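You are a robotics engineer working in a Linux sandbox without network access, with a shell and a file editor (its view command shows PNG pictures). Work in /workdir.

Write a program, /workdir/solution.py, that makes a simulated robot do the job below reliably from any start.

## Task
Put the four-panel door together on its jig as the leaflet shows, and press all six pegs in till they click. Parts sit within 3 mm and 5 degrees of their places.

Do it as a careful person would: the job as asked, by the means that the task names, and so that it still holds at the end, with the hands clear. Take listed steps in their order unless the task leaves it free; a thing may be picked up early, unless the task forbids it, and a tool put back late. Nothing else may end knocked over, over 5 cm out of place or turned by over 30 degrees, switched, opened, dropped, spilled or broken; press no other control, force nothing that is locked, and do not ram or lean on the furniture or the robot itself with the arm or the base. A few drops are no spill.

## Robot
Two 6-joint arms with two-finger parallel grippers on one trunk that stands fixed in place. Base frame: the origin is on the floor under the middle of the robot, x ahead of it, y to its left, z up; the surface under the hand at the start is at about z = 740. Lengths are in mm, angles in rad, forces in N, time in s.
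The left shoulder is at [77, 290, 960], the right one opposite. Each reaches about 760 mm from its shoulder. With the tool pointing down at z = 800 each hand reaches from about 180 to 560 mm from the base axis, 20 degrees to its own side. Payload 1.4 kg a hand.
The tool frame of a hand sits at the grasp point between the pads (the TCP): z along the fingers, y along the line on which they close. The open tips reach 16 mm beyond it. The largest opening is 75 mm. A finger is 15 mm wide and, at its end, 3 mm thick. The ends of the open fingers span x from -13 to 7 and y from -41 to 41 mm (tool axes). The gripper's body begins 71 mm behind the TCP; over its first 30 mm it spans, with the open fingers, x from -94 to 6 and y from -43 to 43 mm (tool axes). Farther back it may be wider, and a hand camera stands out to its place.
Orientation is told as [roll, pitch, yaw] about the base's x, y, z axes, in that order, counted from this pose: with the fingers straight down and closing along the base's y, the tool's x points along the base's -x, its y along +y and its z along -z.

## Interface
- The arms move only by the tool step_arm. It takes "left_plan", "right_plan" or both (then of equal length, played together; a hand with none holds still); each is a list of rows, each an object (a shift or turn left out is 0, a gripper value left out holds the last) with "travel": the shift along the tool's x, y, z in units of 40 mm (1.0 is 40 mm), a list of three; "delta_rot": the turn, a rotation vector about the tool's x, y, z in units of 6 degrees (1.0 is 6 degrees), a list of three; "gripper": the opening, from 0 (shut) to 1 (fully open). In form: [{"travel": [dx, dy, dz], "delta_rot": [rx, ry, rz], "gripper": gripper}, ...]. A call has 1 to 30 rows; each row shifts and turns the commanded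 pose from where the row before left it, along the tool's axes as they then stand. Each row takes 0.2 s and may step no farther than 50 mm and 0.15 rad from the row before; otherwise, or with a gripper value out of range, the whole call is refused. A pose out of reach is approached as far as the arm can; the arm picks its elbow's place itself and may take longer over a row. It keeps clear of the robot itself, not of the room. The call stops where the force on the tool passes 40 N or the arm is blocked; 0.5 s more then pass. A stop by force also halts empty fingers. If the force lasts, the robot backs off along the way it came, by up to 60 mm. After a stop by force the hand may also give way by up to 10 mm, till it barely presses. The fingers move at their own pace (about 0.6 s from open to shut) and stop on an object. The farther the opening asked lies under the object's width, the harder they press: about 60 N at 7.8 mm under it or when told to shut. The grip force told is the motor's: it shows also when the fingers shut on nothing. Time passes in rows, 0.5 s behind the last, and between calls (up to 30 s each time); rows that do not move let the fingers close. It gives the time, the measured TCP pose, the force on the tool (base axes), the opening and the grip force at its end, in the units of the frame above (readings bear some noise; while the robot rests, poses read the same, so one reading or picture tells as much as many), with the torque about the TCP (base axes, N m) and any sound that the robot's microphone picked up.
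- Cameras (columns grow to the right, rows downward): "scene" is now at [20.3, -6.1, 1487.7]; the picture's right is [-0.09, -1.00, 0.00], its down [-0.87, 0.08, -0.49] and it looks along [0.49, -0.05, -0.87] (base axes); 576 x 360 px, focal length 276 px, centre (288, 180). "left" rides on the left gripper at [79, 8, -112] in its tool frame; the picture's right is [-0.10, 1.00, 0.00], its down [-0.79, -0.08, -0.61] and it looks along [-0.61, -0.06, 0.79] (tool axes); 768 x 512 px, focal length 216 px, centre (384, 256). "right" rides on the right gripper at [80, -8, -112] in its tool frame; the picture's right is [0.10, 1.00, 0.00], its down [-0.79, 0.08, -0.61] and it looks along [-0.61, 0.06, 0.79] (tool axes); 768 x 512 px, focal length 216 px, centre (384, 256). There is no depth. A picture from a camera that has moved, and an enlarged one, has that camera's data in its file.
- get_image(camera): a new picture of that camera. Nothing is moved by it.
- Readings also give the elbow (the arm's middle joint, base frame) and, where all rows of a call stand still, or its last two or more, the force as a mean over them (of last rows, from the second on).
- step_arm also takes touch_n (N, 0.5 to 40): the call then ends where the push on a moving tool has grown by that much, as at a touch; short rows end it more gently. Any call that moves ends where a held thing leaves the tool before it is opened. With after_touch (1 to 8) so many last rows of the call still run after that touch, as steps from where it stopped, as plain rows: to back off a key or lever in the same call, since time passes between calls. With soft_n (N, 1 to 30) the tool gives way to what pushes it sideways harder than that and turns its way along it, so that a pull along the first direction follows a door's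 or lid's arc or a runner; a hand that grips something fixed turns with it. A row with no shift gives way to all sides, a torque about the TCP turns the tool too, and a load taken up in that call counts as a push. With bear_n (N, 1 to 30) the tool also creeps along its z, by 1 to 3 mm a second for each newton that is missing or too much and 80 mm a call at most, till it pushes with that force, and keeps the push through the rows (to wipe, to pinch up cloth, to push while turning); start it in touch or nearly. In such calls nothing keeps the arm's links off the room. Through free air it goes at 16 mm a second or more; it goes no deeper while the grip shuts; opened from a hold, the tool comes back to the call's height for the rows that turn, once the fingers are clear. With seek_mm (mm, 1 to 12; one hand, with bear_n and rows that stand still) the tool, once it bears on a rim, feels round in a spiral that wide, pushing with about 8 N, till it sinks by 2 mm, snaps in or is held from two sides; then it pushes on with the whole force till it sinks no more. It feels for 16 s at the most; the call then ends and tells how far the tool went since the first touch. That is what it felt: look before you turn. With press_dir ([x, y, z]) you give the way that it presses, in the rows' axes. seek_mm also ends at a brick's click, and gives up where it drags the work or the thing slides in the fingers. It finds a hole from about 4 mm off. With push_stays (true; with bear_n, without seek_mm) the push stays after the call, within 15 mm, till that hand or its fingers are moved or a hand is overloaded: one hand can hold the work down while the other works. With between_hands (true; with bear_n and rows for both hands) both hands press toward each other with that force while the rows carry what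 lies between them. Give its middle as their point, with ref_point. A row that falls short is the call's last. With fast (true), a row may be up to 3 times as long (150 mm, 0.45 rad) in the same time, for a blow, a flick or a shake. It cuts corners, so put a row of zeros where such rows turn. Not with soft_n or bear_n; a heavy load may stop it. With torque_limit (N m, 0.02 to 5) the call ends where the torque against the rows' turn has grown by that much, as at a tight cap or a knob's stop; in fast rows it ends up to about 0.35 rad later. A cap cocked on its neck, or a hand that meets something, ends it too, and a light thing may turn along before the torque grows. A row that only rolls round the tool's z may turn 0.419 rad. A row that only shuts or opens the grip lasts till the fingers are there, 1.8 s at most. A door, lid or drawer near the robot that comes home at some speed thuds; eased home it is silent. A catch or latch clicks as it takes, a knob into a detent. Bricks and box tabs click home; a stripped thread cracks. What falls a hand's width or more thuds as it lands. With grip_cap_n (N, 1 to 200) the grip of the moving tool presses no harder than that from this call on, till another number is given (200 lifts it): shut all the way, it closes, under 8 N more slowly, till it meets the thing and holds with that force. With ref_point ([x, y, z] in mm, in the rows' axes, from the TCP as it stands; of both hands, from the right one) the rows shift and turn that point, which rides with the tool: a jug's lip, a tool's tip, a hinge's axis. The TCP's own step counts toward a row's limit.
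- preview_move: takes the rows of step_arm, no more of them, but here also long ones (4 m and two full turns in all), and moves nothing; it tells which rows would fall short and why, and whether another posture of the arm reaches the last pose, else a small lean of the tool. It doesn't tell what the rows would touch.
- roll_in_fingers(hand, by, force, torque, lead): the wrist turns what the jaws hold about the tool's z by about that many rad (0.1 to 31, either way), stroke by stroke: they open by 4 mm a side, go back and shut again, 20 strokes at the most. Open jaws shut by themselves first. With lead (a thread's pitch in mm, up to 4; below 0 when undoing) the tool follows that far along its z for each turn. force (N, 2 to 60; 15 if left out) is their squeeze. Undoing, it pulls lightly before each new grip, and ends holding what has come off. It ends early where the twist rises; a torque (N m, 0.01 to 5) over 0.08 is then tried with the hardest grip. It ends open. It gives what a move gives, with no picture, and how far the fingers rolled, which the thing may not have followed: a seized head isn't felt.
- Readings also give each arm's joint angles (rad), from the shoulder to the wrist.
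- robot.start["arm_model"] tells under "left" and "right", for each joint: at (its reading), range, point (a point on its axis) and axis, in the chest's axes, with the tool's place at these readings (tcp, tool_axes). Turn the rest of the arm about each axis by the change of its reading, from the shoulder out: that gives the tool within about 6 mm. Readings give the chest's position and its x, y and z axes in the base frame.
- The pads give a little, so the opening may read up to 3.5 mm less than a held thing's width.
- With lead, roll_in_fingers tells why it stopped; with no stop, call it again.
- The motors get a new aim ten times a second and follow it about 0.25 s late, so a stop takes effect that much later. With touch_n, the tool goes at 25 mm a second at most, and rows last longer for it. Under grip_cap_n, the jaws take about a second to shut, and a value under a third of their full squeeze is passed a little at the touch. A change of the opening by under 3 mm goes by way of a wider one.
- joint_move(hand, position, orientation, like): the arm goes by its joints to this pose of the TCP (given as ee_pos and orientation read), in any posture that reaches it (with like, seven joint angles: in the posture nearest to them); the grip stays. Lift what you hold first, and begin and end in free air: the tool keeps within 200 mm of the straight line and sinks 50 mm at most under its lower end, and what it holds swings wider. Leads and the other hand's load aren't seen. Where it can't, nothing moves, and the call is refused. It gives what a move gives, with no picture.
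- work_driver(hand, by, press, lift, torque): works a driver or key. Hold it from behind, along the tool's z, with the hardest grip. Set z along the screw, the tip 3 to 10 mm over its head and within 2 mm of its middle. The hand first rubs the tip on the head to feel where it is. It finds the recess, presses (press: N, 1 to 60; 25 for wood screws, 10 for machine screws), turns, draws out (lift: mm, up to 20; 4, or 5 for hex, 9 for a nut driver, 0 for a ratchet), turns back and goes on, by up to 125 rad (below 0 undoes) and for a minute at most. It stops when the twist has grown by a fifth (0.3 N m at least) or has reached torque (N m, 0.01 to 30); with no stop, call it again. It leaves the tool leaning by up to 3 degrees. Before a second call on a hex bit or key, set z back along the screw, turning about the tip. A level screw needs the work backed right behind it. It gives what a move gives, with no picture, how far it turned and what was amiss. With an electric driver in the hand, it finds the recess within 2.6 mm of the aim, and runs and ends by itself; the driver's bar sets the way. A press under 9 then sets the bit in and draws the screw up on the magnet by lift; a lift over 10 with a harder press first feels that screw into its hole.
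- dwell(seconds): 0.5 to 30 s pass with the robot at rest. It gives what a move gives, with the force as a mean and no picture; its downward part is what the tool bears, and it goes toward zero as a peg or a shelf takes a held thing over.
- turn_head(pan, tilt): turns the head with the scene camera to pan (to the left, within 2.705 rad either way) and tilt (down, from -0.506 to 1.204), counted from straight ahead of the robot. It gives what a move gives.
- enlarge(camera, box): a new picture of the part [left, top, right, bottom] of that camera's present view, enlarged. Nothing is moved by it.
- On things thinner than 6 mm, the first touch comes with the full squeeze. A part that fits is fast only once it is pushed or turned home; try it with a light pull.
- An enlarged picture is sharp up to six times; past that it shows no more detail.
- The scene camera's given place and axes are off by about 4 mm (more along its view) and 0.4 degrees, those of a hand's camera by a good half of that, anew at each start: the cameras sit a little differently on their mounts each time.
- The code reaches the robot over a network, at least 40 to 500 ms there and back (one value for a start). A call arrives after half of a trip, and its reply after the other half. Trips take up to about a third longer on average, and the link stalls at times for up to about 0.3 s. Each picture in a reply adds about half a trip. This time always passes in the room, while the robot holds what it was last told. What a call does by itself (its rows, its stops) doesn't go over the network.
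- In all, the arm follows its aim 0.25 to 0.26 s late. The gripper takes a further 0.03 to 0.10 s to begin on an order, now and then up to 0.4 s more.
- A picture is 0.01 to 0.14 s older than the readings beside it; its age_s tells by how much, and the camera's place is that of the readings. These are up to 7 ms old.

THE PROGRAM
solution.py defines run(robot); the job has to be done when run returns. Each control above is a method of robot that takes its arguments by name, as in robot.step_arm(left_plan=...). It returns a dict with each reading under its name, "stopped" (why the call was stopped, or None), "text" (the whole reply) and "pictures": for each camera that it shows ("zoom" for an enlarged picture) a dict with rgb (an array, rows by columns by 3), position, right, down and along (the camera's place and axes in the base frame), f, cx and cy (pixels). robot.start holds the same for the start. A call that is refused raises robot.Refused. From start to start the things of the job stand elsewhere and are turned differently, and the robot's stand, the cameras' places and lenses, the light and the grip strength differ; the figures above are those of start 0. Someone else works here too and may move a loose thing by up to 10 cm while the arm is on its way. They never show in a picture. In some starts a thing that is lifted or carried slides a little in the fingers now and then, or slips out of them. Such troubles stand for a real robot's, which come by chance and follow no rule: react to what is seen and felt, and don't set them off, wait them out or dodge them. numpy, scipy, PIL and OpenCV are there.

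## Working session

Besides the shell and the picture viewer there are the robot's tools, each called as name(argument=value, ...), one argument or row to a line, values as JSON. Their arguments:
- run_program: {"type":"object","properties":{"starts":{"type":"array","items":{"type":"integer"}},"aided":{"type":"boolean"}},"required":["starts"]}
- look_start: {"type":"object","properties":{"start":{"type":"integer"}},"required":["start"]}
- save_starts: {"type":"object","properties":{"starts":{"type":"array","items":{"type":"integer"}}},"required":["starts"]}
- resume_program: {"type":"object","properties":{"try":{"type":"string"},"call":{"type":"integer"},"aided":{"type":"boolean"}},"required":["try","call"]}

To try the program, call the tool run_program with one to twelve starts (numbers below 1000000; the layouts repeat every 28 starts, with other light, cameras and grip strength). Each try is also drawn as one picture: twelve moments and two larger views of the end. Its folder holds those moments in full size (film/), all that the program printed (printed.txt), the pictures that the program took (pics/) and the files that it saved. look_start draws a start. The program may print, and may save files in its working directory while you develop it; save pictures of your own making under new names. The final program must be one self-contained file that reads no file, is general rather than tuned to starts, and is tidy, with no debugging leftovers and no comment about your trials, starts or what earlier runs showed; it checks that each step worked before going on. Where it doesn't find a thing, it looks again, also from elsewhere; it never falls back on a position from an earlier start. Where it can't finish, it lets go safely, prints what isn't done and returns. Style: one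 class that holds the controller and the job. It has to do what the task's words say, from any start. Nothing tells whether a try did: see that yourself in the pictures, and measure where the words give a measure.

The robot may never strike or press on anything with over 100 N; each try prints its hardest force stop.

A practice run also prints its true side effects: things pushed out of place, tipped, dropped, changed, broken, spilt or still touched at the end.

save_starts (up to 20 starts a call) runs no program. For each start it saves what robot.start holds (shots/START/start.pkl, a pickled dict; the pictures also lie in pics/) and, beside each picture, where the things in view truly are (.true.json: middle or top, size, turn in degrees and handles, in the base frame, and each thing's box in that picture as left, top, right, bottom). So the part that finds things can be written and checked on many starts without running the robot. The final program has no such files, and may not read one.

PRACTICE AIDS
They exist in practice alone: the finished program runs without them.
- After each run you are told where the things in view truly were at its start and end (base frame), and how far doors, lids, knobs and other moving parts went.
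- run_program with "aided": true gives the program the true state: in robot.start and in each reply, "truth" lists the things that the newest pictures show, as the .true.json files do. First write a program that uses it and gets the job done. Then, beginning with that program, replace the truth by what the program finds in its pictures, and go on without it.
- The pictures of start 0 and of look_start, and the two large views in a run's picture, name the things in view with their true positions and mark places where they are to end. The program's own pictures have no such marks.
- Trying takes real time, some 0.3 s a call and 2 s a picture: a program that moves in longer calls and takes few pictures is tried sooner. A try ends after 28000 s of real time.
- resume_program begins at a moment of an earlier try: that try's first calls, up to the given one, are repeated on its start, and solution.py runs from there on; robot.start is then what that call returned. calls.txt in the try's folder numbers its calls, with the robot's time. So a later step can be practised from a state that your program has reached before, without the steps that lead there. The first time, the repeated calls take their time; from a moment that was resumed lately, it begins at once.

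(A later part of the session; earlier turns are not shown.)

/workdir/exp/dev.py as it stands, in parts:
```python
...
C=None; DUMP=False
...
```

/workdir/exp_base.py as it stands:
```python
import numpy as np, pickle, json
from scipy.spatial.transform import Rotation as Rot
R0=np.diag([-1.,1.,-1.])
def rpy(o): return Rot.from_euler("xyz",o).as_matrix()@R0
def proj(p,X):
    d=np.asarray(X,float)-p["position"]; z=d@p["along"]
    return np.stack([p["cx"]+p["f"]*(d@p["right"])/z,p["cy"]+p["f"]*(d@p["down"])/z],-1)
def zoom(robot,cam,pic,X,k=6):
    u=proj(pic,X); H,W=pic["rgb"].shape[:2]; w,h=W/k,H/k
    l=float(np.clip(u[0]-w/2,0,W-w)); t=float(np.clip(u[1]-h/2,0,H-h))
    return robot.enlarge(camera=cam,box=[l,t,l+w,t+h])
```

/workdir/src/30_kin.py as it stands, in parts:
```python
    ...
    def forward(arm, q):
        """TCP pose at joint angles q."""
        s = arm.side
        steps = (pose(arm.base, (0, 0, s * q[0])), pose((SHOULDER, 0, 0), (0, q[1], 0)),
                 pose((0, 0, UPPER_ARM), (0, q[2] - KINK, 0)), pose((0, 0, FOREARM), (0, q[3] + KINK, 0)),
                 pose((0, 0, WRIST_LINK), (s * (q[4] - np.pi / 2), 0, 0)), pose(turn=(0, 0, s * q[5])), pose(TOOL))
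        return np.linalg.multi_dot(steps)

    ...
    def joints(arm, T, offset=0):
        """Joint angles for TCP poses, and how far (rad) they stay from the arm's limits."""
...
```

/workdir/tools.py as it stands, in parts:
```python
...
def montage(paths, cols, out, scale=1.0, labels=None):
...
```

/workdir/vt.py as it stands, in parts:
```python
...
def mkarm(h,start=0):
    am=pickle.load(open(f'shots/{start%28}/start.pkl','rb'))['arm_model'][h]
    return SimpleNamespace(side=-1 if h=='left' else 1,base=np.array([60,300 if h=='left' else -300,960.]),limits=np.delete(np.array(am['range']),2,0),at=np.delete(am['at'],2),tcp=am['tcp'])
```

```bash
cd /workdir; for s in 34 36 52 54; do echo "#### $s"; grep -v " look " runs/031_start$s/log.txt | grep -i "square\|creep\|peg at\|click\|setback\|stopped\|splay\|peg left\|pressed" | cut -c1-170; grep "cpu" runs/031_start$s/log.txt | tail -1; done
```

```text
#### 34
[262] splay 1 4.259397348099085 ra(-55.8 -113.6 8.0 | 0.0 0.0 0.6) ra(-56.0 1.4 8.0 | 0.0 0.0 -0.9) ra(-56.4 115.5 8.0 | 0.0 0.0 -2.4)
[272] splay -1 5.061440893788117 ra(-55.8 -113.8 8.0 | 0.0 0.0 0.6) ra(-56.1 1.4 8.0 | 0.0 0.0 -0.8) ra(-56.3 113.3 8.0 | 0.0 0.0 -0.2)
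[373] square st(-128.0 2.1 8.0 | 0.0 0.0 0.1)
[378] creep [-128.   135.1] 1.1228634554122165 st(-128.6 1.1 8.0 | 0.0 0.0 0.4)
[380] creep [-128.   134.3] 0.9568313096302261 st(-128.6 1.0 8.0 | 0.0 0.0 0.4)
[382] creep [-128.   133.5] 0.9558394110329584 st(-128.8 1.0 8.0 | 0.0 0.0 0.4)
[384] creep [-128.   132.7] 0.7567514047659918 st(-128.7 0.8 8.0 | 0.0 0.0 0.4)
[386] creep [-128.   131.9] 0.3978322795306326 st(-128.7 0.4 8.0 | 0.0 0.0 0.4)
[389] square st(-128.0 0.7 8.0 | 0.0 0.0 -0.1)
[411] peg at 0 0 [  1.5  -0.3 -12.3] [-0.3 -0.6  0.4]
[412] pressed 8 [ 1.6 -0.3  5.3]
[417] peg left 1 [  0.2   0.1 -14.6]
[437] peg at 0 0 [-0.4 -0.4 -1.3] [-3.3 -1.5  5.9]
[444] peg at 0 0 [8.8 3.8 1.4] [-0.4 -0.7  3.2]
[451] peg at 2.5 0 [8.4 5.6 1.4] [-0.9 -0.9  4.5]
[458] peg at -2.5 0 [ -0.8  -1.  -12. ] [-0.4 -0.6  0.9]
[459] pressed 8 [-0.7 -0.7  8.1]
[464] peg left 1 [  0.2  -0.1 -14.7]
[486] peg at 0 0 [ -0.1  -0.4 -11.9] [0.9 1.1 0.5]
[487] pressed 8 [1.3 0.4 6.3]
[492] peg left 1 [  0.1  -0.1 -14.5]
[511] peg at 0 0 [4.2 3.2 0.9] [-0.1 -0.3  5.4] st(-127.9 0.9 8.0 | 0.0 0.0 0.0)
[518] peg at 0 0 [ -0.5  -0.4 -11.9] [-0.6  0.2  0.2] st(-127.6 0.4 8.0 | 0.0 0.0 0.2)
[519] pressed 8 [-0.8 -1.2  8.4]
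[524] peg left 1 [ -0.2   0.3 -15.1]
[546] peg at 0 0 [ -0.7  -0.5 -12.4] [0.1 0.2 1.6] st(-128.1 -0.5 8.0 | 0.0 0.0 0.0)
[547] pressed 8 [1.9 0.7 9.5]
[552] peg left 1 [ -0.3   0.3 -15.4]
[574] peg at 0 0 [ -1.3   0.1 -11.9] [ 1.1 -0.4  2. ] st(-127.9 -0.3 8.0 | 0.0 0.0 0.0)
[575] pressed 8 [ 0.4 -0.2  7.2]
[580] peg left 1 [ -0.2   0.4 -15.6]
[580] cpu 201 wall 2057
#### 36
[286] SETBACK the panel doesn't go in between the rails
[329] splay 1 2.334287079102822 ra(-55.7 -112.8 8.0 | 0.0 0.0 0.3) ra(-56.7 3.0 8.0 | 0.0 0.0 -2.5) ra(-56.5 116.2 8.0 | 0.0 0.0 -3.3)
[336] splay -1 2.4438455166945943 ra(-55.7 -112.8 8.0 | 0.0 0.0 0.1) ra(-56.5 0.7 8.0 | 0.0 0.0 -0.6) ra(-55.8 112.7 8.0 | 0.0 0.0 0.0)
[407] square st(-127.5 0.9 8.0 | 0.0 0.0 -0.0)
[429] peg at 0 0 [  0.5   0.1 -14.4] [0.  1.3 2.6]
[434] peg left 1 [  0.1   0.1 -14.6]
[456] peg at 0 0 [ -0.1   0.6 -12.6] [-0.7  0.9  2.2]
[457] pressed 8 [-1.   0.3 10.1]
[458] pressed 12 [ 0.3 -0.5 12.4]
[459] pressed 16 [ 1.1 -0.7 14.8]
[460] pressed 20 [-0.2 -0.7 20.3]
[461] pressed 24 [ 0.  -0.3 25.6]
[461] NO CLICK
[466] peg left 0 [  0.2   0.2 -13.3]
[489] peg at 0 0 [ -0.5  -0.4 -12.2] [-1.2  0.9  0.8]
[490] pressed 8 [0.5 1.4 5.8]
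[495] peg left 1 [  0.1   0.  -14.5]
[517] peg at 0 0 [ -0.6  -0.2 -14.8] [-0.6 -0.9  0.8] st(-128.2 0.9 8.0 | 0.0 0.0 -0.2)
[522] peg left 1 [ -0.2   0.2 -15.2]
[541] peg at 0 0 [ -0.3  -0.5 -13.3] [ 0.1 -0.1  1.6] st(-127.8 -0.7 8.0 | 0.0 0.0 0.0)
[542] pressed 8 [-0.2  0.3  7.3]
[547] peg left 1 [ -0.3   0.3 -15.5]
[566] peg at 0 0 [ -1.4   0.6 -12.2] [-0.6  0.   2.3] st(-127.8 -1.3 8.0 | 0.0 0.0 0.2)
[567] pressed 8 [0.3 0.3 9.9]
[572] peg left 1 [ -0.7   0.9 -15.2]
[572] cpu 213 wall 2137
#### 52
[30] SETBACK the rail isn't where it was
[284] splay 1 6.256004226898554 ra(-55.8 -114.0 8.0 | 0.0 0.0 1.0) ra(-55.8 0.6 8.0 | 0.0 0.0 0.1) ra(-56.3 115.2 8.0 | 0.0 0.0 -2.7)
[291] splay -1 2.697234963111754 ra(-55.8 -114.1 8.0 | 0.0 0.0 0.8) ra(-55.8 -0.1 8.0 | 0.0 0.0 0.4) ra(-56.7 111.8 8.0 | 0.0 0.0 0.7)
[361] square st(-127.9 -0.4 8.0 | 0.0 0.0 0.0)
[382] peg at 0 0 [ 2.3  0.9 -0.5] [-2.1 -1.3  5.6]
[389] peg at 0 0 [ 2.5 -0.1 -0.1] [-5.3 -3.4  4.9]
[396] peg at 2.5 0 [6.5 5.7 0.7] [-0.6 -0.1  3.1]
[403] peg at -2.5 0 [-0.  -0.  -8.3] [0.2 0.  1. ]
[404] pressed 8 [4.1 4.6 3.3]
[409] peg left 1 [  0.2  -0.  -14.8]
[431] peg at 0 0 [0.7 1.4 0.3] [-0.6 -1.4  3.9]
[438] peg at 0 0 [ 0.6  0.3 -1.2] [-3.1 -0.6  6.4]
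[445] peg at 2.5 0 [3.2 2.4 1.1] [-1.4 -1.3 10.6]
[452] peg at -2.5 0 [ -0.7  -0.8 -11.2] [1.  0.3 0.5]
[453] pressed 8 [-1.1  0.2  7.2]
[458] peg left 1 [  0.2  -0.1 -14.5]
[477] peg at 0 0 [ -0.6  -0.6 -12.6] [-0.6  0.5  2.1]
[478] pressed 8 [0.9 1.1 6.4]
[483] peg left 1 [  0.1  -0.1 -14.6]
[505] peg at 0 0 [ -0.7  -1.2 -12.9] [ 0.7 -0.3  1.9] st(-127.9 -0.3 8.0 | 0.0 0.0 -0.0)
[506] pressed 8 [-1.1 -0.2  9.1]
[511] peg left 1 [ -0.1   0.1 -15.9]
[533] peg at 0 0 [ -0.8  -0.8 -11.9] [-0.3  0.7  1.3] st(-128.1 -2.3 8.0 | 0.0 0.0 0.2)
[534] pressed 8 [-0.5  1.4  7.2]
[539] peg left 1 [ -0.3   0.3 -16.4]
[561] peg at 0 0 [ -0.6  -1.1 -12.2] [ 0.5 -0.6  2. ] st(-128.9 -2.6 8.0 | 0.0 0.0 -0.1)
[562] pressed 8 [1.7 0.4 6.8]
[567] peg left 1 [  0.    0.  -15.8]
[567] cpu 207 wall 1878
#### 54
[236] SETBACK the muntin doesn't go in between the rails
[325] splay 1 7.210722316322531 ra(-55.6 -113.2 8.0 | 0.0 0.0 0.3) ra(-56.0 -0.6 8.0 | 0.0 0.0 0.9) ra(-56.2 114.7 8.0 | 0.0 0.0 -1.9)
[333] splay -1 -0.20390043333645735 ra(-55.6 -113.1 8.0 | 0.0 0.0 0.3) ra(-56.0 -0.6 8.0 | 0.0 0.0 0.9) ra(-56.1 111.6 8.0 | 0.0 0.0 1.1)
[397] square st(-128.0 -1.4 8.0 | 0.0 0.0 0.1)
[402] creep [-128.  -134.4] 2.095666878716888 st(-129.8 -2.1 8.0 | 0.0 0.0 0.5)
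[404] creep [-128.  -132.9] 1.8148756643620507 st(-130.1 -1.8 8.0 | 0.0 0.0 0.6)
[406] creep [-128.  -131.7] 1.13082722001604 st(-130.5 -1.1 8.0 | 0.0 0.0 0.4)
[408] creep [-128.  -130.9] 0.0901588828412197 st(-130.6 -0.1 8.0 | 0.0 0.0 0.2)
[411] square st(-128.5 0.9 8.0 | 0.0 0.0 -0.3)
[416] creep [-128.5  133.9] 0.3229191856047796 st(-128.3 0.3 8.0 | 0.0 0.0 -0.4)
[419] square st(-128.5 0.7 8.0 | 0.0 0.0 -0.3)
[441] peg at 0 0 [  1.1  -0.6 -10.6] [0.2 0.5 0.3]
[442] pressed 8 [ 4.3 -2.2  2. ]
[447] peg left 1 [  0.1   0.1 -14.6]
[470] peg at 0 0 [ -1.1  -0.9 -13.3] [0.8 1.7 1.5]
[475] peg left 1 [  0.2  -0.1 -14.5]
[497] peg at 0 0 [ -0.3  -0.4 -13.6] [ 0.6 -0.5 -1.3]
[502] peg left 1 [  0.1  -0.1 -14.5]
[524] peg at 0 0 [ -0.8  -0.8 -12.1] [ 0.2 -1.3  1. ] st(-128.3 0.3 8.0 | 0.0 0.0 -0.1)
[525] pressed 8 [ 0.9  1.1 10.1]
[530] peg left 1 [ -0.5   0.4 -15.8]
[552] peg at 0 0 [ -0.4  -0.7 -12.7] [-1.9 -0.2  1.5] st(-129.0 -1.2 8.0 | 0.0 0.0 0.2)
[553] pressed 8 [0.8 0.3 7.1]
[558] peg left 1 [ -0.1   0.1 -15.4]
[580] peg at 0 0 [ -1.4  -0.5 -12.4] [ 0.  -0.6  2.7] st(-128.6 -1.2 8.0 | 0.0 0.0 0.2)
[581] pressed 8 [2.1 0.7 8.3]
[586] peg left 1 [ -0.2   0.3 -16.4]
[586] cpu 212 wall 2013
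```

```bash
cd /workdir && sed -n '/^\[434\]/,/^\[467\]/p' runs/031_start36/log.txt | cut -c1-150; ls runs/031_start36/pics | tail -5; ls runs/031_start36/v04[456]*; python3 - <<'EOF'
from tools import *
d='runs/031_start36/'
import glob
f=sorted(glob.glob(d+'v045*')+glob.glob(d+'v046*'))
montage(f[:6],3,'tmp/m.png',.7,[x[-11:] for x in f[:6]])
EOF
awk '$1>=453 && $1<=463' runs/031_start36/joints.txt | cut -c1-200
```

```text
[434] look left ok [ 0.5  0.5 -0.1] [ 0.1 -0.   0.1] ji:430/468 pe:82/82 ra:23/31 ra:26/33 ra:0/24 mu:24/24 pa:20/21 pa:14/19 mu:27/34 st:9/32
[434] peg left 1 [  0.1   0.1 -14.6]
[434] checkpoint 14 t=887
[434] cpu 168 wall 1747
[434] ===== ('peg', 9.3, 0)
[434] peg route left [436.5 -99.4 744. ] [ 0.4  0.  -0.9] -0.8148069580097281 -0.389594981400447
[436] look left ok [-0.4 -1.3  0.1] [ 0.1 -0.  -0. ] ji:212/217 ra:120/121 pe:44/47 pe:45/45 pe:45/45 pe:41/45 pe:43/45 ra:57/58 mu:34/35 pa:31/32 st:
[439] look left ok [0.6 0.7 0. ] [ 0.  -0.1  0. ] ji:231/238 ra:233/240 pe:87/90 pe:78/90 pe:81/90 pe:80/90 pe:84/86 ra:74/74 mu:30/31 pa:27/28 st:53/
[445] look left ok [-0.3 -0.  -1.1] [ 0.  -0.   0.1] ji:194/203 ra:113/115 pe:21/31 pe:38/44 pe:40/43 pe:42/43 ra:57/57 mu:28/29 pa:25/25 pa:18/21 st:
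[445] peg grasp [-1.5  0.8 -6.6] 6.6
[449] look left ok [0.5 0.6 1.3] [-0.   0.1 -0.2] ji:530/545 ra:90/91 pe:41/43 pe*:36/40 pe:39/45 pe:43/45 pe:44/45 pe:45/45 ra:33/36 ra:11/11 ra:32/4
[449] peg grasp [-1.6  0.3 -7.1] 6.6
[452] look left ok [-0.4 -0.  -0.8] [-0.   0.1 -0. ] ji:524/557 ra:88/116 pe:41/41 pe*:35/42 pe:39/45 pe:40/45 pe:45/45 pe:43/43 ra:33/37 ra:13/13 ra:
[456] look left ok [0.3 0.2 0.9] [-0.  -0.1 -0.1] ji:259/283 ra:47/51 pe:40/41 pe:38/45 pe:40/45 pe:42/43 pe:42/43 ra:22/24 ra:13/13 ra:32/42 mu:25/26
[456] peg at 0 0 [ -0.1   0.6 -12.6] [-0.7  0.9  2.2]
[457] pressed 8 [-1.   0.3 10.1]
[458] pressed 12 [ 0.3 -0.5 12.4]
[459] pressed 16 [ 1.1 -0.7 14.8]
[460] pressed 20 [-0.2 -0.7 20.3]
[461] pressed 24 [ 0.  -0.3 25.6]
[461] NO CLICK
[466] look left ok [-0.4 -0.1 -0.5] [ 0.   0.1 -0.1] ji:444/478 ra:81/91 pe:41/41 pe:85/86 pe:39/45 pe:42/45 pe:44/45 pe:43/43 ra:33/41 ra:13/13 ra:35
[466] peg left 0 [  0.2   0.2 -13.3]
[466] checkpoint 15 t=929
[466] cpu 177 wall 1839
[466] ===== ('peg', 9.3, -112.0)
[466] peg route right [580.4 -99.7 744. ] [ 0.5  0.  -0.9] 0.36766019389732046 0.5130409197376469
[469] look right ok [-0.2  1.9  0.8] [ 0.  -0.2 -0.1] ji:314/387 ra:65/65 pe:40/41 pe:32/32 pe:41/49 pe:35/47 pe:37/47 ra:23/24 ra:56/57 mu:23/24 pa:1
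[472] look right ok [-0.7 -0.4 -0.5] [-0.1  0.2 -0. ] ji:380/528 ra:112/113 pe:30/41 pe:42/51 pe:74/82 pe:80/94 pe:80/90 ra:19/20 ra:55/65 mu:23/23 pa
[478] look right ok [-0.  -0.3  0.1] [-0.   0.  -0.1] ji:276/357 ra:59/60 pe:34/39 pe:42/50 pe:40/47 pe:38/45 pe:16/20 ra:16/16 ra:49/50 mu:22/22 pa:2
[478] peg grasp [ 2.8 -0.   1.6] 6.1
[482] look right ok [ 0.7 -0.1 -0.6] [ 0.  -0.1 -0. ] ji:477/589 ra:52/52 pe:39/39 pe:66/68 pe:33/35 pe:36/49 pe*:75/78 ra:22/25 ra:34/34 ra:56/64 mu:
[482] peg grasp [ 2.6 -0.1  1.3] 6.1
[485] look right ok [-0.   0.1 -0.2] [0.  0.1 0.2] ji:503/636 ra:75/76 pe:37/37 pe:72/82 pe:41/50 pe:51/68 pe*:74/78 ra:25/27 ra:33/33 ra:56/79 mu:46/
[489] look right ok [ 0.4 -0.   0.5] [ 0.1 -0.1 -0.1] ji:259/310 ra:57/57 pe:37/37 pe:36/41 pe:34/49 pe:30/47 pe*:18/18 ra:23/34 ra:33/34 ra:49/52 mu:
[489] peg at 0 0 [ -0.5  -0.4 -12.2] [-1.2  0.9  0.8]
[490] SOUND heard: snap snap
[490] pressed 8 [0.5 1.4 5.8]
[495] look right ok [-0.  -0.3 -1.3] [ 0.  0. -0.] ji:417/540 ra:59/59 pe:37/37 pe:61/68 pe:34/49 pe:35/47 pe:77/78 ra:23/24 ra:33/33 ra:49/73 mu:30/3
[495] peg left 1 [  0.1   0.  -14.5]
[495] checkpoint 16 t=974
[495] cpu 186 wall 1919
[495] ===== ('peg', -120.7, 112.0)
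[495] peg route right [544.2 -99.9 744. ] [ 0.7  0.  -0.7] 0.3920415673363743 0.9372282665988955
[497] look right ok [0.  0.9 2. ] [ 0.1 -0.1 -0.1] ji:283/362 ra:71/72 pe:32/41 pe:37/49 pe:38/47 pe:39/45 pe:34/39 ra:21/24 ra:55/65 mu:23/23 pa:43/4
[500] look right ok [-1.7 -1.1 -1.1] [-0.1  0.1 -0.1] ji:377/526 ra:140/142 pe:30/39 pe:68/94 pe:66/90 pe:85/90 pe:72/74 ra:21/22 ra:65/86 mu:20/21 pa
[506] look right ok [0.2 0.3 1.2] [ 0.  -0.1 -0. ] ji:119/206 ra:79/80 pe:22/39 pe:22/45 pe:36/44 pe:12/14 pe:32/37 ra:20/20 ra:46/50 mu:19/20 pa:41/4
[506] peg grasp [ 0.3  0.  -0.7] 6.7
[510] look right ok [-1.4  2.2  0.1] [-0.1 -0.1  0.1] ji:187/215 pe:38/39 pe:37/43 pe*:67/68 ra:28/28 ra:66/66 pa:34/35 mu:27/27 pa:32/37 st:103/119
[510] peg grasp [ 0.2 -0.  -0.7] 6.0
[513] look right ok [ 0.7 -0.2 -0.3] [ 0.  -0.2 -0.2] ji:220/266 pe:51/74 pe:38/41 pe*:67/68 ra:31/31 ra:66/66 pa:48/63 mu:34/34 pa:61/80 st:120/144
[516] SOUND heard: snap snap
[517] look right ok [0.2 0.1 0.1] [ 0.  -0.  -0.1] ji:166/200 pe:18/37 pe:38/41 ra:25/25 ra:29/29 pa:41/46 mu:23/24 pa:45/47 st:68/84
[517] peg at 0 0 [ -0.6  -0.2 -14.8] [-0.6 -0.9  0.8] st(-128.2 0.9 8.0 | 0.0 0.0 -0.2)
[522] look right ok [ 0.8 -0.5 -1.3] [-0.1  0.  -0.1] ji:197/229 pe:26/37 pe:38/41 pe:73/74 ra:35/36 ra:62/64 pa:44/47 mu:26/26 pa:60/73 st:114/130
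[522] peg left 1 [ -0.2   0.2 -15.2]
[522] checkpoint 17 t=1011
[522] cpu 194 wall 1991
[522] ===== ('peg', -120.7, 0)
[522] peg route right [ 508.4 -100.1  744. ] [ 0.4  0.  -0.9] 0.4197289077147433 0.8166550987481523
[524] look right ok [ 0.1 -1.1 -0.1] [-0.1  0.1 -0. ] ji:357/431 ra:94/97 pe:36/41 pe:40/47 pe:44/47 pe:39/39 ra:23/24 ra:58/62 mu:24/24 pa:17/18 pa:2
[527] look right ok [0.1 0.6 0.3] [0.1 0.  0.1] ji:350/468 ra:151/153 pe:56/64 pe:80/94 pe:82/90 ra:21/24 ra:96/104 mu:40/41 pa:68/82 pa:16/22 pa:42/4
[530] look right ok [ 0.4 -0.1  0.1] [-0.  -0.1 -0.1] ji:230/305 ra:79/79 pe:35/39 pe:42/47 pe:7/11 ra:21/22 ra:54/56 mu:22/23 pa:42/43 pa:17/23 pa:30
[530] peg grasp [ 0.2 -0.8 -1.6] 6.4
[534] look right ok [-1.2  0.5 -0.3] [ 0.  -0.2  0.1] ji:381/432 ra:31/31 pe:50/63 pe*:58/60 pe:77/78 pe:36/41 ra:40/41 ra:21/21 ra:59/60 mu:40/42 pa:
[534] peg grasp [ 0.1  0.  -2. ] 6.4
[537] look right ok [-0.2 -0.1 -0.4] [-0.1 -0.   0. ] ji:408/458 ra:29/29 pe:80/82 pe*:57/60 pe:73/74 pe:38/41 ra:32/34 ra:18/18 ra:60/60 mu:49/54 pa:
[541] look right ok [-0.  -0.   0.3] [0.1 0.1 0.1] ji:274/305 pe:41/41 pe:37/37 pe:39/39 ra:10/12 ra:59/59 mu:34/37 pa:28/34 pa:26/28 pa:12/12 st:111/
[541] peg at 0 0 [ -0.3  -0.5 -13.3] [ 0.1 -0.1  1.6] st(-127.8 -0.7 8.0 | 0.0 0.0 0.0)
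[542] SOUND heard: snap snap
[542] pressed 8 [-0.2  0.3  7.3]
[547] look right ok [ 0.7 -1.  -0.9] [-0.1  0.   0. ] ji:318/360 ra:33/33 pe:66/73 pe:78/78 pe:74/74 pe:37/41 ra:24/26 ra:16/16 ra:58/58 mu:40/44 pa:3
[547] peg left 1 [ -0.3   0.3 -15.5]
[547] checkpoint 18 t=1047
[547] cpu 204 wall 2061
[547] ===== ('peg', -120.7, -112.0)
[547] peg route right [ 472.8 -100.   744. ] [ 0.2  0.  -1. ] 0.4515093268235276 0.6494105715514696
[549] look right ok [ 0.1 -0.1 -0.5] [ 0.   0.  -0.1] ji:253/323 ra:95/106 pe:27/27 pe:38/47 pe:37/39 ra:24/25 ra:42/42 mu:23/24 pa:18/18 pa:23/25 pa:
[552] look right ok [0.1 1.  0.5] [ 0.  -0.1  0.1] ji:202/334 ra:167/170 pe:82/94 pe:38/39 ra:21/22 ra:66/68 mu:47/48 pa:16/27 pa:18/21 pa:42/44 mu:29
[555] look right ok [ 0.5 -0.1  0.2] [-0.1  0.  -0. ] ji:130/177 ra:100/102 pe:35/37 ra:20/21 ra:34/34 mu:23/24 pa:23/24 pa:19/23 pa:39/40 mu:24/43 pa
[555] peg grasp [-0.3 -0.2 -3.9] 6.4
[559] look right ok [0.1 0.1 0.1] [ 0.2 -0.2 -0.1] ji:201/273 ra:109/123 pe:17/17 pe*:38/42 pe:77/78 pe:38/38 pe:69/78 ra:22/23 ra:23/23 ra:66/90 mu:1
[559] peg grasp [-0.4  0.  -4.9] 6.4
[562] look right ok [ 0.  -0.3 -0.5] [-0.   0.   0.1] ji:273/345 ra:102/140 pe*:27/42 pe:76/76 pe:36/37 pe:65/78 ra:20/20 ra:14/15 ra:45/74 pa:7/10 pa
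[566] look right ok [-0.1  0.3  0.5] [-0.1 -0.1  0. ] ji:168/185 ra:103/118 pe:37/37 pe:37/37 pe:37/39 ra:31/31 pa:21/21 st:124/131
[566] peg at 0 0 [ -1.4   0.6 -12.2] [-0.6  0.   2.3] st(-127.8 -1.3 8.0 | 0.0 0.0 0.2)
[567] SOUND heard: snap snap
[567] pressed 8 [0.3 0.3 9.9]
[572] look right ok [ 0.1 -0.2 -0.3] [-0.1 -0.1 -0.1] ji:226/279 ra:109/123 pe:23/23 pe:77/82 pe:74/75 pe:37/37 pe:53/60 ra:12/12 ra:13/14 ra:61/82 mu
[572] peg left 1 [ -0.7   0.9 -15.2]
[572] checkpoint 19 t=1081
[572] cpu 213 wall 2137
616_right.png
621_right.json
621_right.png
622_zoom.json
622_zoom.png
runs/031_start36/v0445_0.jpg
runs/031_start36/v0449_0.jpg
runs/031_start36/v0449_1.jpg
runs/031_start36/v0452_0.jpg
runs/031_start36/v0452_1.jpg
runs/031_start36/v0456_0.jpg
runs/031_start36/v0466_0.jpg
runs/031_start36/v0466_1.jpg
runs/031_start36/v0469_0.jpg
453 -1 0 0.37077 0.9734 1.16349 0.57032 1.55406 0.04697 0.36851 0.97167 1.14907 0.59025 1.54359 0.04321 0.7 0.3 0.3 0.0 0.0 -0.04 0.368 0.97 1.15 0.59 1.543 0.044
454 -1 0 0.37104 0.96027 1.16349 0.57723 1.5548 0.04384 0.3686 0.96845 1.16031 0.58024 1.54372 0.04326 2.5 -0.2 -0.6 0.02 -0.01 0.01 0.368 0.969 1.159 0.581 1.543 0.042
455 -1 0 0.36798 1.01134 1.16415 0.53678 1.55501 0.03211 0.36776 0.98762 1.16492 0.55664 1.54553 0.04068 -0.7 0.9 2.2 0.0 0.04 0.01 0.368 0.99 1.162 0.559 1.546 0.04
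457 -1 0 0.36575 1.05693 1.19034 0.60877 1.55772 0.03475 0.36602 0.99033 1.1638 0.5602 1.5476 0.03918 -1.0 0.3 10.1 -0.02 -0.05 0.02 0.367 0.991 1.162 0.56 1.546 0.04
458 -1 0 0.364 1.08544 1.20393 0.63518 1.56153 0.03268 0.36512 0.99248 1.16284 0.56309 1.54766 0.03752 0.3 -0.5 12.4 -0.04 0.01 0.02 0.365 0.993 1.161 0.564 1.548 0.038
459 -1 0 0.3631 1.11333 1.21761 0.66034 1.56351 0.03042 0.36587 0.99423 1.16323 0.56602 1.54937 0.03737 1.1 -0.7 14.8 0.01 0.01 0.05 0.365 0.995 1.162 0.567 1.548 0.038
460 -1 0 0.36544 1.14065 1.23245 0.68431 1.56672 0.02979 0.36774 0.99667 1.16773 0.56813 1.55138 0.03832 -0.2 -0.7 20.3 -0.02 -0.02 0.05 0.367 0.997 1.169 0.565 1.55 0.037
461 -1 0 0.36572 1.16817 1.25086 0.70422 1.57003 0.03031 0.36816 0.99531 1.17522 0.56303 1.54892 0.03505 0.0 -0.3 25.6 -0.02 -0.03 0.01 0.368 0.997 1.173 0.565 1.55 0.037
462 -1 0 0.36816 0.99531 1.17522 0.56303 1.54892 0.03505 0.36617 0.97867 1.17885 0.54972 1.54452 0.03829 0.9 -0.8 0.2 0.0 -0.01 0.0 0.367 0.981 1.178 0.55 1.543 0.037
463 -1 0 0.36816 0.99531 1.17522 0.56303 1.54892 0.03505 0.36783 0.97896 1.17993 0.54844 1.54638 0.03798 -0.2 0.6 -0.2 -0.01 -0.04 0.0 0.368 0.981 1.178 0.55 1.545 0.037
```

View /workdir/tmp/m.png

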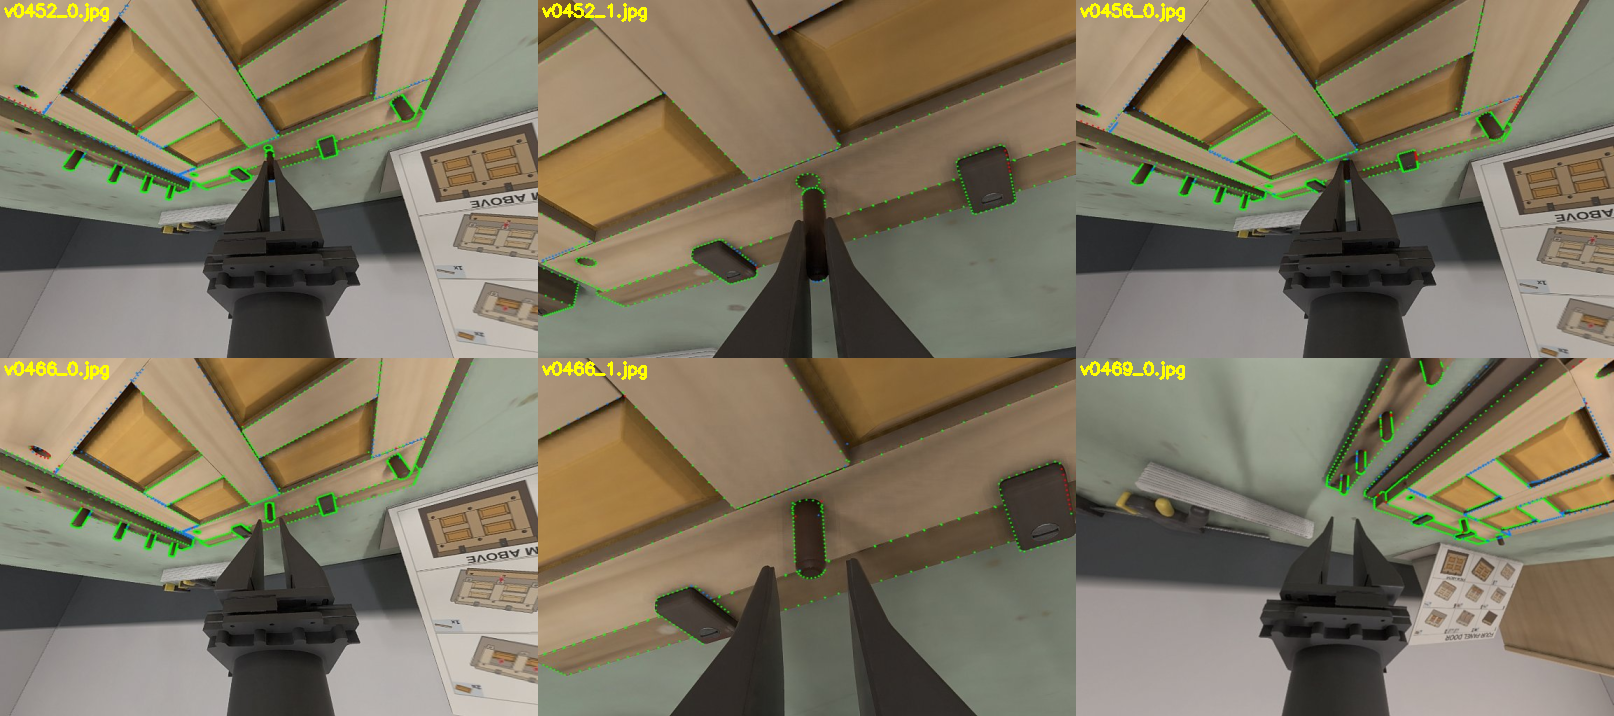

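```bash
cd /workdir && cat > t25.py <<'EOF'
import sys
from vt import *
np.set_printoptions(precision=1,suppress=True,linewidth=200)
d,a,b=sys.argv[1],int(sys.argv[2]),int(sys.argv[3])
for r in np.loadtxt(d+'/joints.txt'):
    if a<=r[0]<=b:
        arm=mkarm('right' if r[1]>0 else 'left'); C=V.forward(arm,r[3:9]); R=V.forward(arm,r[9:15])
        print(int(r[0]),'cmd',C[:3,3],'read',R[:3,3],'dq',(r[3:9]-r[9:15])*1e3,'F',r[15:18])
EOF
python3 t25.py runs/031_start36 436 448; sed -n '/^\[24[0-9]\]/,/^\[290\]/p' runs/031_start36/log.txt | grep -v "look" | cut -c1-170;  sed -n '/^\[19[0-9]\]/,/^\[240\]/p' runs/031_start54/log.txt | grep -v "look" | cut -c1-170; sed -n '/^\[2[0-9]\]/,/^\[45\]/p' runs/031_start52/log.txt | cut -c1-170
```

```text
437 cmd [439.9 -88.  789.5] read [437.7 -91.9 801.1] dq [-8.9 25.7 -4.9 -5.9 -5.  -7.6] F [-0.1 -0.2  1.6]
440 cmd [439.2 -88.6 771.8] read [437.  -91.3 784.2] dq [ -7.5  31.7 -12.8  -5.3  -5.3  -5.9] F [-0.3 -0.9  0.7]
441 cmd [441.3 -88.6 771.5] read [437.  -90.3 776.7] dq [ -9.1  18.4 -14.1  -2.6  -6.1  -7.3] F [-0.6  2.4 -1. ]
442 cmd [443.3 -89.5 778.6] read [437.4 -90.2 777. ] dq [-10.    4.2 -12.3  -2.2  -6.7  -8. ] F [-1.3  2.7 -0.3]
443 cmd [445.  -90.6 785.5] read [438.8 -89.7 778.4] dq [-7.1 -8.1 -8.9 -3.1 -3.  -8. ] F [ 0.1 -1.   0.1]
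444 cmd [445.  -90.6 785.5] read [438.9 -89.6 778.4] dq [-6.2 -9.3 -6.3 -5.6  0.5 -2.7] F [ 0.4 -1.1 -0.4]
446 cmd [440.1 -94.  810. ] read [436.  -90.9 797.1] dq [ -0.  -18.8 -11.1   5.3   2.5  -5.6] F [-0.8  0.3 -0.7]
447 cmd [562.6 107.6 806.7] read [562.7 105.1 818.7] dq [ -1.3  21.8   5.4 -16.3   9.5  -0.6] F [-0.3 -0.6 -0.8]
[242] entered pa(-123.3 -49.9 9.5 | 0.7 1.9 0.4) ra(-57.4 4.7 8.0 | 0.0 0.0 -3.9) ra(-56.0 -112.1 8.0 | 0.0 0.0 0.1)
[244] push right (np.float64(1.5707963267948966), np.float64(0.3000000000000001)) 1.2350354233203973
[250] pushed pa(-88.3 -52.5 8.0 | 0.0 0.0 -0.8) ra(-56.2 -112.0 8.0 | 0.0 0.0 0.1) ra(-56.8 4.7 8.0 | 0.0 0.0 -3.9) ra(-56.8 116.5 8.0 | 0.0 0.0 -3.7)
[250] checkpoint 10 t=542
[250] cpu 102 wall 1142
[250] ===== panel
[250] route ('panel', -88.7, 56) 7.74304899456666 left [210.8 -16.1] [ -0.  -12.   20.3] [ 0.   0.3 -1. ] False
[263] play [-132.6    7.6    8. ] [-132.6  122.4    8. ] 4.5850471480111565
[267] entered pa(-147.8 63.4 14.3 | 0.1 8.5 0.0) ra(-56.3 3.2 8.0 | 0.0 0.0 -3.0) ra(-56.1 116.1 8.0 | 0.0 0.0 -3.3)
[270] play [-132.5    7.3    8. ] [-132.4  120.4    8. ] 2.914724992883407
[273] entered pa(-147.5 63.0 13.9 | -0.0 7.6 0.2) ra(-56.3 3.1 8.0 | 0.0 0.0 -2.9) ra(-56.1 116.2 8.0 | 0.0 0.0 -3.4)
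[276] play [-132.6    6.5    8. ] [-132.4  120.6    8. ] 3.840215317175307
[279] entered pa(-147.7 62.7 14.1 | 0.1 8.1 -0.1) ra(-56.5 2.9 8.0 | 0.0 0.0 -2.6) ra(-55.9 115.7 8.0 | 0.0 0.0 -2.9)
[282] play [-132.6    6.5    8. ] [-132.4  120.1    8. ] 3.3995813453493184
[285] entered pa(-147.3 61.9 14.0 | 0.2 7.7 0.2) ra(-56.4 2.9 8.0 | 0.0 0.0 -2.5) ra(-55.9 115.6 8.0 | 0.0 0.0 -2.7)
[286] SETBACK the panel doesn't go in between the rails
[192] entered mu(-88.7 -57.2 9.2 | -0.1 0.5 -0.0) ra(-56.2 1.2 8.0 | 0.0 0.0 -0.3) ra(-56.5 -112.5 8.0 | 0.0 0.0 0.0)
[194] push right (np.float64(1.5707963267948966), np.float64(0.2)) 1.1711727728124814
[200] pushed mu(-54.2 -55.5 8.0 | 0.0 0.0 -0.1) ra(-56.0 -112.3 8.0 | 0.0 0.0 -0.1) ra(-56.1 1.4 8.0 | 0.0 0.0 -0.4) ra(-57.0 114.5 8.0 | 0.0 0.0 -2.3)
[200] checkpoint 08 t=394
[200] cpu 75 wall 834
[200] ===== muntin
[200] route ('muntin', -55.7, 56) 6.7694791936954015 right [ 287.9 -267.5] [ -0.  -14.   20.7] [-0.  -0.3 -1. ] False
[214] play [-132.5    0.2    8. ] [-132.9  116.5    8. ] 6.136113818268612
[217] entered mu(-116.8 59.2 12.4 | -0.2 4.7 0.7) ra(-56.1 0.4 8.0 | 0.0 0.0 0.1) ra(-56.2 114.2 8.0 | 0.0 0.0 -1.7)
[220] play [-132.5   -0.1    8. ] [-132.9  116.5    8. ] 6.394731941768214
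[223] entered mu(-116.7 59.5 14.4 | -0.4 4.7 0.7) ra(-56.2 0.2 8.0 | 0.0 0.0 0.2) ra(-56.2 114.2 8.0 | 0.0 0.0 -1.7)
[226] play [-132.5   -0.9    8. ] [-132.9  116.5    8. ] 7.187286673440909
[229] entered mu(-116.5 58.2 12.3 | -0.5 4.7 0.4) ra(-56.1 0.1 8.0 | 0.0 0.0 0.3) ra(-56.2 114.2 8.0 | 0.0 0.0 -1.7)
[232] play [-132.4   -0.4    8. ] [-132.9  116.5    8. ] 6.6696062616788225
[235] entered mu(-115.9 60.6 15.6 | 0.2 4.4 1.2) ra(-56.0 0.2 8.0 | 0.0 0.0 0.2) ra(-56.2 114.2 8.0 | 0.0 0.0 -1.7)
[236] SETBACK the muntin doesn't go in between the rails
[252] found st(-19.7 192.0 0.0 | 0.0 0.0 92.8) 0.94 341 480
[252] found mu(-233.0 -1.6 0.0 | 0.0 0.0 0.1) 0.92 102 104
[252] found pa(25.0 -482.0 0.0 | 0.0 0.0 86.1) 0.91 143 143
[252] found pa(-89.3 -296.2 0.0 | 0.0 0.0 4.7) 0.9 424 424
[252] route ('muntin', -55.7, 56) 2.333333333333333 left [309.5   0.7] [ 0.   0.  20.7] [-0.  -0.3 -1. ] False
[266] play [-133.2   -1.5    8. ] [-133.6  115.2    8. ] 6.525345303836431
[270] entered mu(-87.6 56.0 9.7 | 0.2 0.1 0.2) ra(-56.2 -1.3 8.0 | 0.0 0.0 1.2) ra(-56.9 115.0 8.0 | 0.0 0.0 -2.3)
[272] push left (np.float64(-1.5707963267948966), np.float64(0.2)) 1.169713606879347
[278] pushed mu(-54.4 56.6 8.0 | 0.0 0.0 0.5) ra(-56.0 -112.3 8.0 | 0.0 0.0 -0.1) ra(-56.3 -1.3 8.0 | 0.0 0.0 0.9) ra(-56.5 114.9 8.0 | 0.0 0.0 -2.3)
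[278] checkpoint 09 t=552
[278] cpu 112 wall 1194
[278] ===== panel
[278] route ('panel', -88.7, -56) 2.333333333333333 right [ 456.5 -295.3] [ 0.   0.  20.7] [ 0.   0.3 -1. ] False
[290] play [-132.5    1.1    8. ] [-132.6 -112.3    8. ] 3.2199557260841942
[293] entered pa(-111.8 -56.7 10.1 | -0.0 0.0 -0.2) ra(-56.3 1.0 8.0 | 0.0 0.0 -0.8) ra(-56.2 -112.2 8.0 | 0.0 0.0 -0.2)
[295] push right (np.float64(1.5707963267948966), np.float64(0.2)) 1.1666666666666665
[301] pushed pa(-87.4 -55.8 8.0 | 0.0 0.0 -0.0) ra(-55.9 -112.4 8.0 | 0.0 0.0 0.1) ra(-56.1 1.4 8.0 | 0.0 0.0 -1.1) ra(-56.5 114.9 8.0 | 0.0 0.0 -2.3)
[301] checkpoint 10 t=600
[301] cpu 120 wall 1256
[301] ===== panel
[301] route ('panel', -88.7, 56) 2.4570259211381473 right [ 572.5 -482.5] [ 0.   0.  20.8] [-0.  -0.4 -0.9] False
[312] play [-132.3    0.2    8. ] [-132.3  119.3    8. ] 8.97469146582273
[315] entered pa(-113.7 59.0 9.7 | 0.1 0.4 0.0) ra(-56.5 -0.7 8.0 | 0.0 0.0 0.9) ra(-57.0 115.3 8.0 | 0.0 0.0 -2.5)
[317] push right (np.float64(1.5707963267948966), np.float64(0.4000000000000001)) 1.3266666666666667
[323] pushed pa(-87.6 59.4 8.0 | 0.0 0.0 0.1) ra(-55.9 -112.4 8.0 | 0.0 0.0 0.1) ra(-56.2 -0.5 8.0 | 0.0 0.0 0.8) ra(-57.0 115.3 8.0 | 0.0 0.0 -2.5)
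[323] checkpoint 11 t=645
[323] cpu 128 wall 1316
[325] splay 1 7.210722316322531 ra(-55.6 -113.2 8.0 | 0.0 0.0 0.3) ra(-56.0 -0.6 8.0 | 0.0 0.0 0.9) ra(-56.2 114.7 8.0 | 0.0 0.0 -1.9)
[325] push left (np.float64(0.0), np.float64(0.2)) 3.1840655204253934
[333] splay -1 -0.20390043333645735 ra(-55.6 -113.1 8.0 | 0.0 0.0 0.3) ra(-56.0 -0.6 8.0 | 0.0 0.0 0.9) ra(-56.1 111.6 8.0 | 0.0 0.0 1.1)
[333] ===== stile
[333] route None 8.666666666666666 left [522.8 197. ] [ 0.   0.  20.7] [ 0.   0.3 -1. ] (array([310., 150.]), np.float64(-0.5235987755982996))
[349] route ('stile', -127.7, 0) 4.333333333333333 left [309.7 151.7] [ 0.  30.  20.7] [-0.  -0.3 -1. ] False
[367]   at -1 0 0 [ 1.5 -0.9  0.1] st(-155.4 -3.9 7.7 | -0.2 -0.1 3.9)
[369]   at -1 0 0.7546973250330326 [2.  0.5 0.4] st(-154.4 -2.4 8.0 | -0.2 -0.2 3.7)
[371] tapped -1 [9.8 1.2 0.6] st(-146.8 -1.7 8.3 | -0.2 0.2 3.8)
[373]   at 0 0 0 [2.9 1.2 0.3] st(-146.8 -1.6 8.3 | -0.2 0.0 3.7)
[375]   at 0 0 -0.9659031679284695 [2.9 1.2 0.6] st(-146.8 -1.7 8.6 | -0.0 0.2 3.7)
[377]   at 0 0 -1.8897718506667291 [ 5.2 -1.7  0.4] st(-144.4 -4.5 8.4 | -0.3 -0.1 3.7)
[379]   at 0 0 -0.5329285121595619 [ 5.6 -1.6  0.4] st(-144.0 -4.5 8.3 | -0.2 -0.3 3.8)
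[381] tapped 0 [8.2 1.1 0.6] st(-141.5 -1.6 8.6 | -0.2 0.1 3.1)
[383]   at 1 0 0 [3.2 1.2 0.6] st(-141.7 -1.4 8.7 | -0.1 0.2 2.5)
[385]   at 1 0 -0.9335803276527145 [ 4.2 -0.1  0.4] st(-140.9 -2.6 8.6 | -0.1 -0.1 2.4)
[387] tapped 1 [10.4 -0.8  0.3] st(-139.0 -2.8 8.8 | -0.2 0.3 0.2)
[389] push left (np.float64(-1.5707963267948966), np.float64(0.2)) 1.1689572755853712
[395] pushed st(-127.7 -2.1 8.0 | 0.0 0.0 0.3) ra(-55.6 -113.1 8.0 | 0.0 0.0 0.3) ra(-55.8 -1.8 8.0 | 0.0 0.0 1.6) ra(-56.1 111.6 8.0 | 0.0 0.0 1.1)
[395] checkpoint 12 t=759
[395] cpu 151 wall 1511
[397] square st(-128.0 -1.4 8.0 | 0.0 0.0 0.1)
[397] push left (np.float64(0.0), np.float64(0.6000000000000001)) 2.04513309712702
[402] creep [-128.  -134.4] 2.095666878716888 st(-129.8 -2.1 8.0 | 0.0 0.0 0.5)
[404] creep [-128.  -132.9] 1.8148756643620507 st(-130.1 -1.8 8.0 | 0.0 0.0 0.6)
[406] creep [-128.  -131.7] 1.13082722001604 st(-130.5 -1.1 8.0 | 0.0 0.0 0.4)
[408] creep [-128.  -130.9] 0.0901588828412197 st(-130.6 -0.1 8.0 | 0.0 0.0 0.2)
[411] square st(-128.5 0.9 8.0 | 0.0 0.0 -0.3)
[411] push left (np.float64(0.0), np.float64(0.2)) 1.1666666666666665
[416] creep [-128.5  133.9] 0.3229191856047796 st(-128.3 0.3 8.0 | 0.0 0.0 -0.4)
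[419] square st(-128.5 0.7 8.0 | 0.0 0.0 -0.3)
[419] checkpoint 13 t=801
[419] cpu 163 wall 1588
[419] ===== ('peg', 9.3, 112.0)
[419] peg route left [ 395.7 -193.1  744. ] [ 0.6  0.  -0.8] -0.9732661118771674 -0.35894883914725007
[430] peg grasp [-1.   0.7 -3.4] 6.2
[434] peg grasp [-1.1  0.1 -3.9] 6.2
[441] peg at 0 0 [  1.1  -0.6 -10.6] [0.2 0.5 0.3]
[442] SOUND heard: snap snap
[442] pressed 8 [ 4.3 -2.2  2. ]
[447] peg left 1 [  0.1   0.1 -14.6]
[447] checkpoint 14 t=836
[447] cpu 169 wall 1656
[447] ===== ('peg', 9.3, 0)
[447] peg route right [ 577.3 -189.6  744. ] [ 0.5  0.  -0.9] 0.20968710208066912 0.547647494485611
[459] peg grasp [-0.7 -0.4 -2.8] 6.9
[463] peg grasp [-0.9 -0.1 -3.5] 6.9
[469] SOUND heard: snap snap
[470] peg at 0 0 [ -1.1  -0.9 -13.3] [0.8 1.7 1.5]
[475] peg left 1 [  0.2  -0.1 -14.5]
[475] checkpoint 15 t=876
[475] cpu 178 wall 1734
[475] ===== ('peg', 9.3, -112.0)
[475] peg route right [ 540.2 -192.   744. ] [ 0.4  0.  -0.9] 0.22050597197921468 0.36622483538703227
[486] peg grasp [-0.3  0.1 -1.3] 6.4
[490] peg grasp [-0.4  0.  -1.6] 6.4
[496] SOUND heard: snap snap
[497] peg at 0 0 [ -0.3  -0.4 -13.6] [ 0.6 -0.5 -1.3]
[502] peg left 1 [  0.1  -0.1 -14.5]
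[502] checkpoint 16 t=907
[502] cpu 186 wall 1800
[502] ===== ('peg', -120.7, 112.0)
[502] peg route right [ 504.5 -191.4  744. ] [ 0.4  0.  -0.9] 0.23888190645106128 0.8478869680959981
[513] peg grasp [-1.5 -0.2 -1.8] 6.5
[517] peg grasp [-1.5  0.  -2. ] 6.4
[524] peg at 0 0 [ -0.8  -0.8 -12.1] [ 0.2 -1.3  1. ] st(-128.3 0.3 8.0 | 0.0 0.0 -0.1)
[525] SOUND heard: snap snap
[525] pressed 8 [ 0.9  1.1 10.1]
[530] peg left 1 [ -0.5   0.4 -15.8]
[530] checkpoint 17 t=941
[530] cpu 194 wall 1868
[530] ===== ('peg', -120.7, 0)
[530] peg route right [ 467.8 -192.2  744. ] [ 0.2  0.  -1. ] 0.257756256886598 0.6904383638137404
[541] peg grasp [ 1.6  0.3 -0.9] 6.5
[545] peg grasp [ 1.4  0.1 -1.7] 6.5
[552] peg at 0 0 [ -0.4  -0.7 -12.7] [-1.9 -0.2  1.5] st(-129.0 -1.2 8.0 | 0.0 0.0 0.2)
[553] SOUND heard: snap snap
[553] pressed 8 [0.8 0.3 7.1]
[558] peg left 1 [ -0.1   0.1 -15.4]
[558] checkpoint 18 t=976
[558] cpu 203 wall 1942
[558] ===== ('peg', -120.7, -112.0)
[558] peg route right [ 432.2 -192.   744. ] [ 0.2  0.  -1. ] 0.281545717036943 0.4759719898186966
[569] peg grasp [ 1.1  0.6 -0.7] 6.3
[573] peg grasp [ 0.9  0.1 -1.5] 6.3
[580] peg at 0 0 [ -1.4  -0.5 -12.4] [ 0.  -0.6  2.7] st(-128.6 -1.2 8.0 | 0.0 0.0 0.2)
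[581] SOUND heard: snap snap
[581] pressed 8 [2.1 0.7 8.3]
[586] peg left 1 [ -0.2   0.3 -16.4]
[586] checkpoint 19 t=1010
[586] cpu 212 wall 2013
[20] look left ok [-7.1 -8.1  3.5] [ 0.2 -3.  -0.5] ji:444/490 ra:111/114 pe:37/45 pe:41/45 pe:40/47 pe:38/47 ra:110/139 st:154/156 ra:116/143
[22] look left ok [-0.3 -2.2  1.2] [ 0.1 -0.2 -0.2] ji:367/394 ra:88/108 st:120/126 ra:92/108
[22] checkpoint 01 t=48
[22] cpu 25 wall 115
[25] look right ok [ -5.1 -14.1  -5.7] [-1.5  3.9 -2.1] ji:443/457 ra:97/97 pe:45/45 pe:45/47 pe:45/47 pe:41/49 st:112/138 mu:91/94 pa:79/106 pa:19/31
[27] look right ok [ 0.1  1.6 -1. ] [-0.  -0.1 -0. ] ji:317/359 ra:71/71 pe:37/37 pe:18/33 pe:32/41 pe:37/44 pe:38/40 pe:44/47 mu:89/96 pa:81/109 pa:48/57 pa:49/52
[27] checkpoint 02 t=63
[27] cpu 29 wall 138
[27] ===== rail
[30] look left ok [ 1.9 -0.9 -0.6] [-0.1 -0.   0. ] ji:405/441 ra:17/156 st:119/124 ra:133/151 ra:92/141
[30] SETBACK the rail isn't where it was
[41] found st(-49.5 197.6 0.0 | 0.0 0.0 88.7) 0.94 307 396
[41] found ra(15.3 456.4 0.0 | 0.0 0.0 66.8) 0.93 143 157
[41] found mu(-130.5 -501.6 0.0 | 0.0 0.0 109.6) 0.93 135 135
[41] found pa(7.4 -379.3 0.0 | 0.0 0.0 79.9) 0.92 106 107
[41] found mu(-118.1 -316.6 0.0 | 0.0 0.0 56.0) 0.92 87 88
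[41] found pa(7.2 -291.0 0.0 | 0.0 0.0 95.9) 0.92 150 152
[41] found pa(-231.0 -402.4 0.0 | 0.0 0.0 36.0) 0.92 106 106
[41] found pa(-220.8 -282.1 0.0 | 0.0 0.0 88.6) 0.91 102 106
[41] found ra(-66.2 312.4 0.0 | 0.0 0.0 176.8) 0.83 205 222
[41] found ra(-40.8 265.3 0.0 | 0.0 0.0 0.8) 0.82 380 407
[43] look left ok [-0.4 -0.2 -0.5] [-0.7  0.2  0. ] ra:124/154
[45] look left ok [-0.1 -0.1  0.1] [-0.1  0.   0. ] ra:131/143
```

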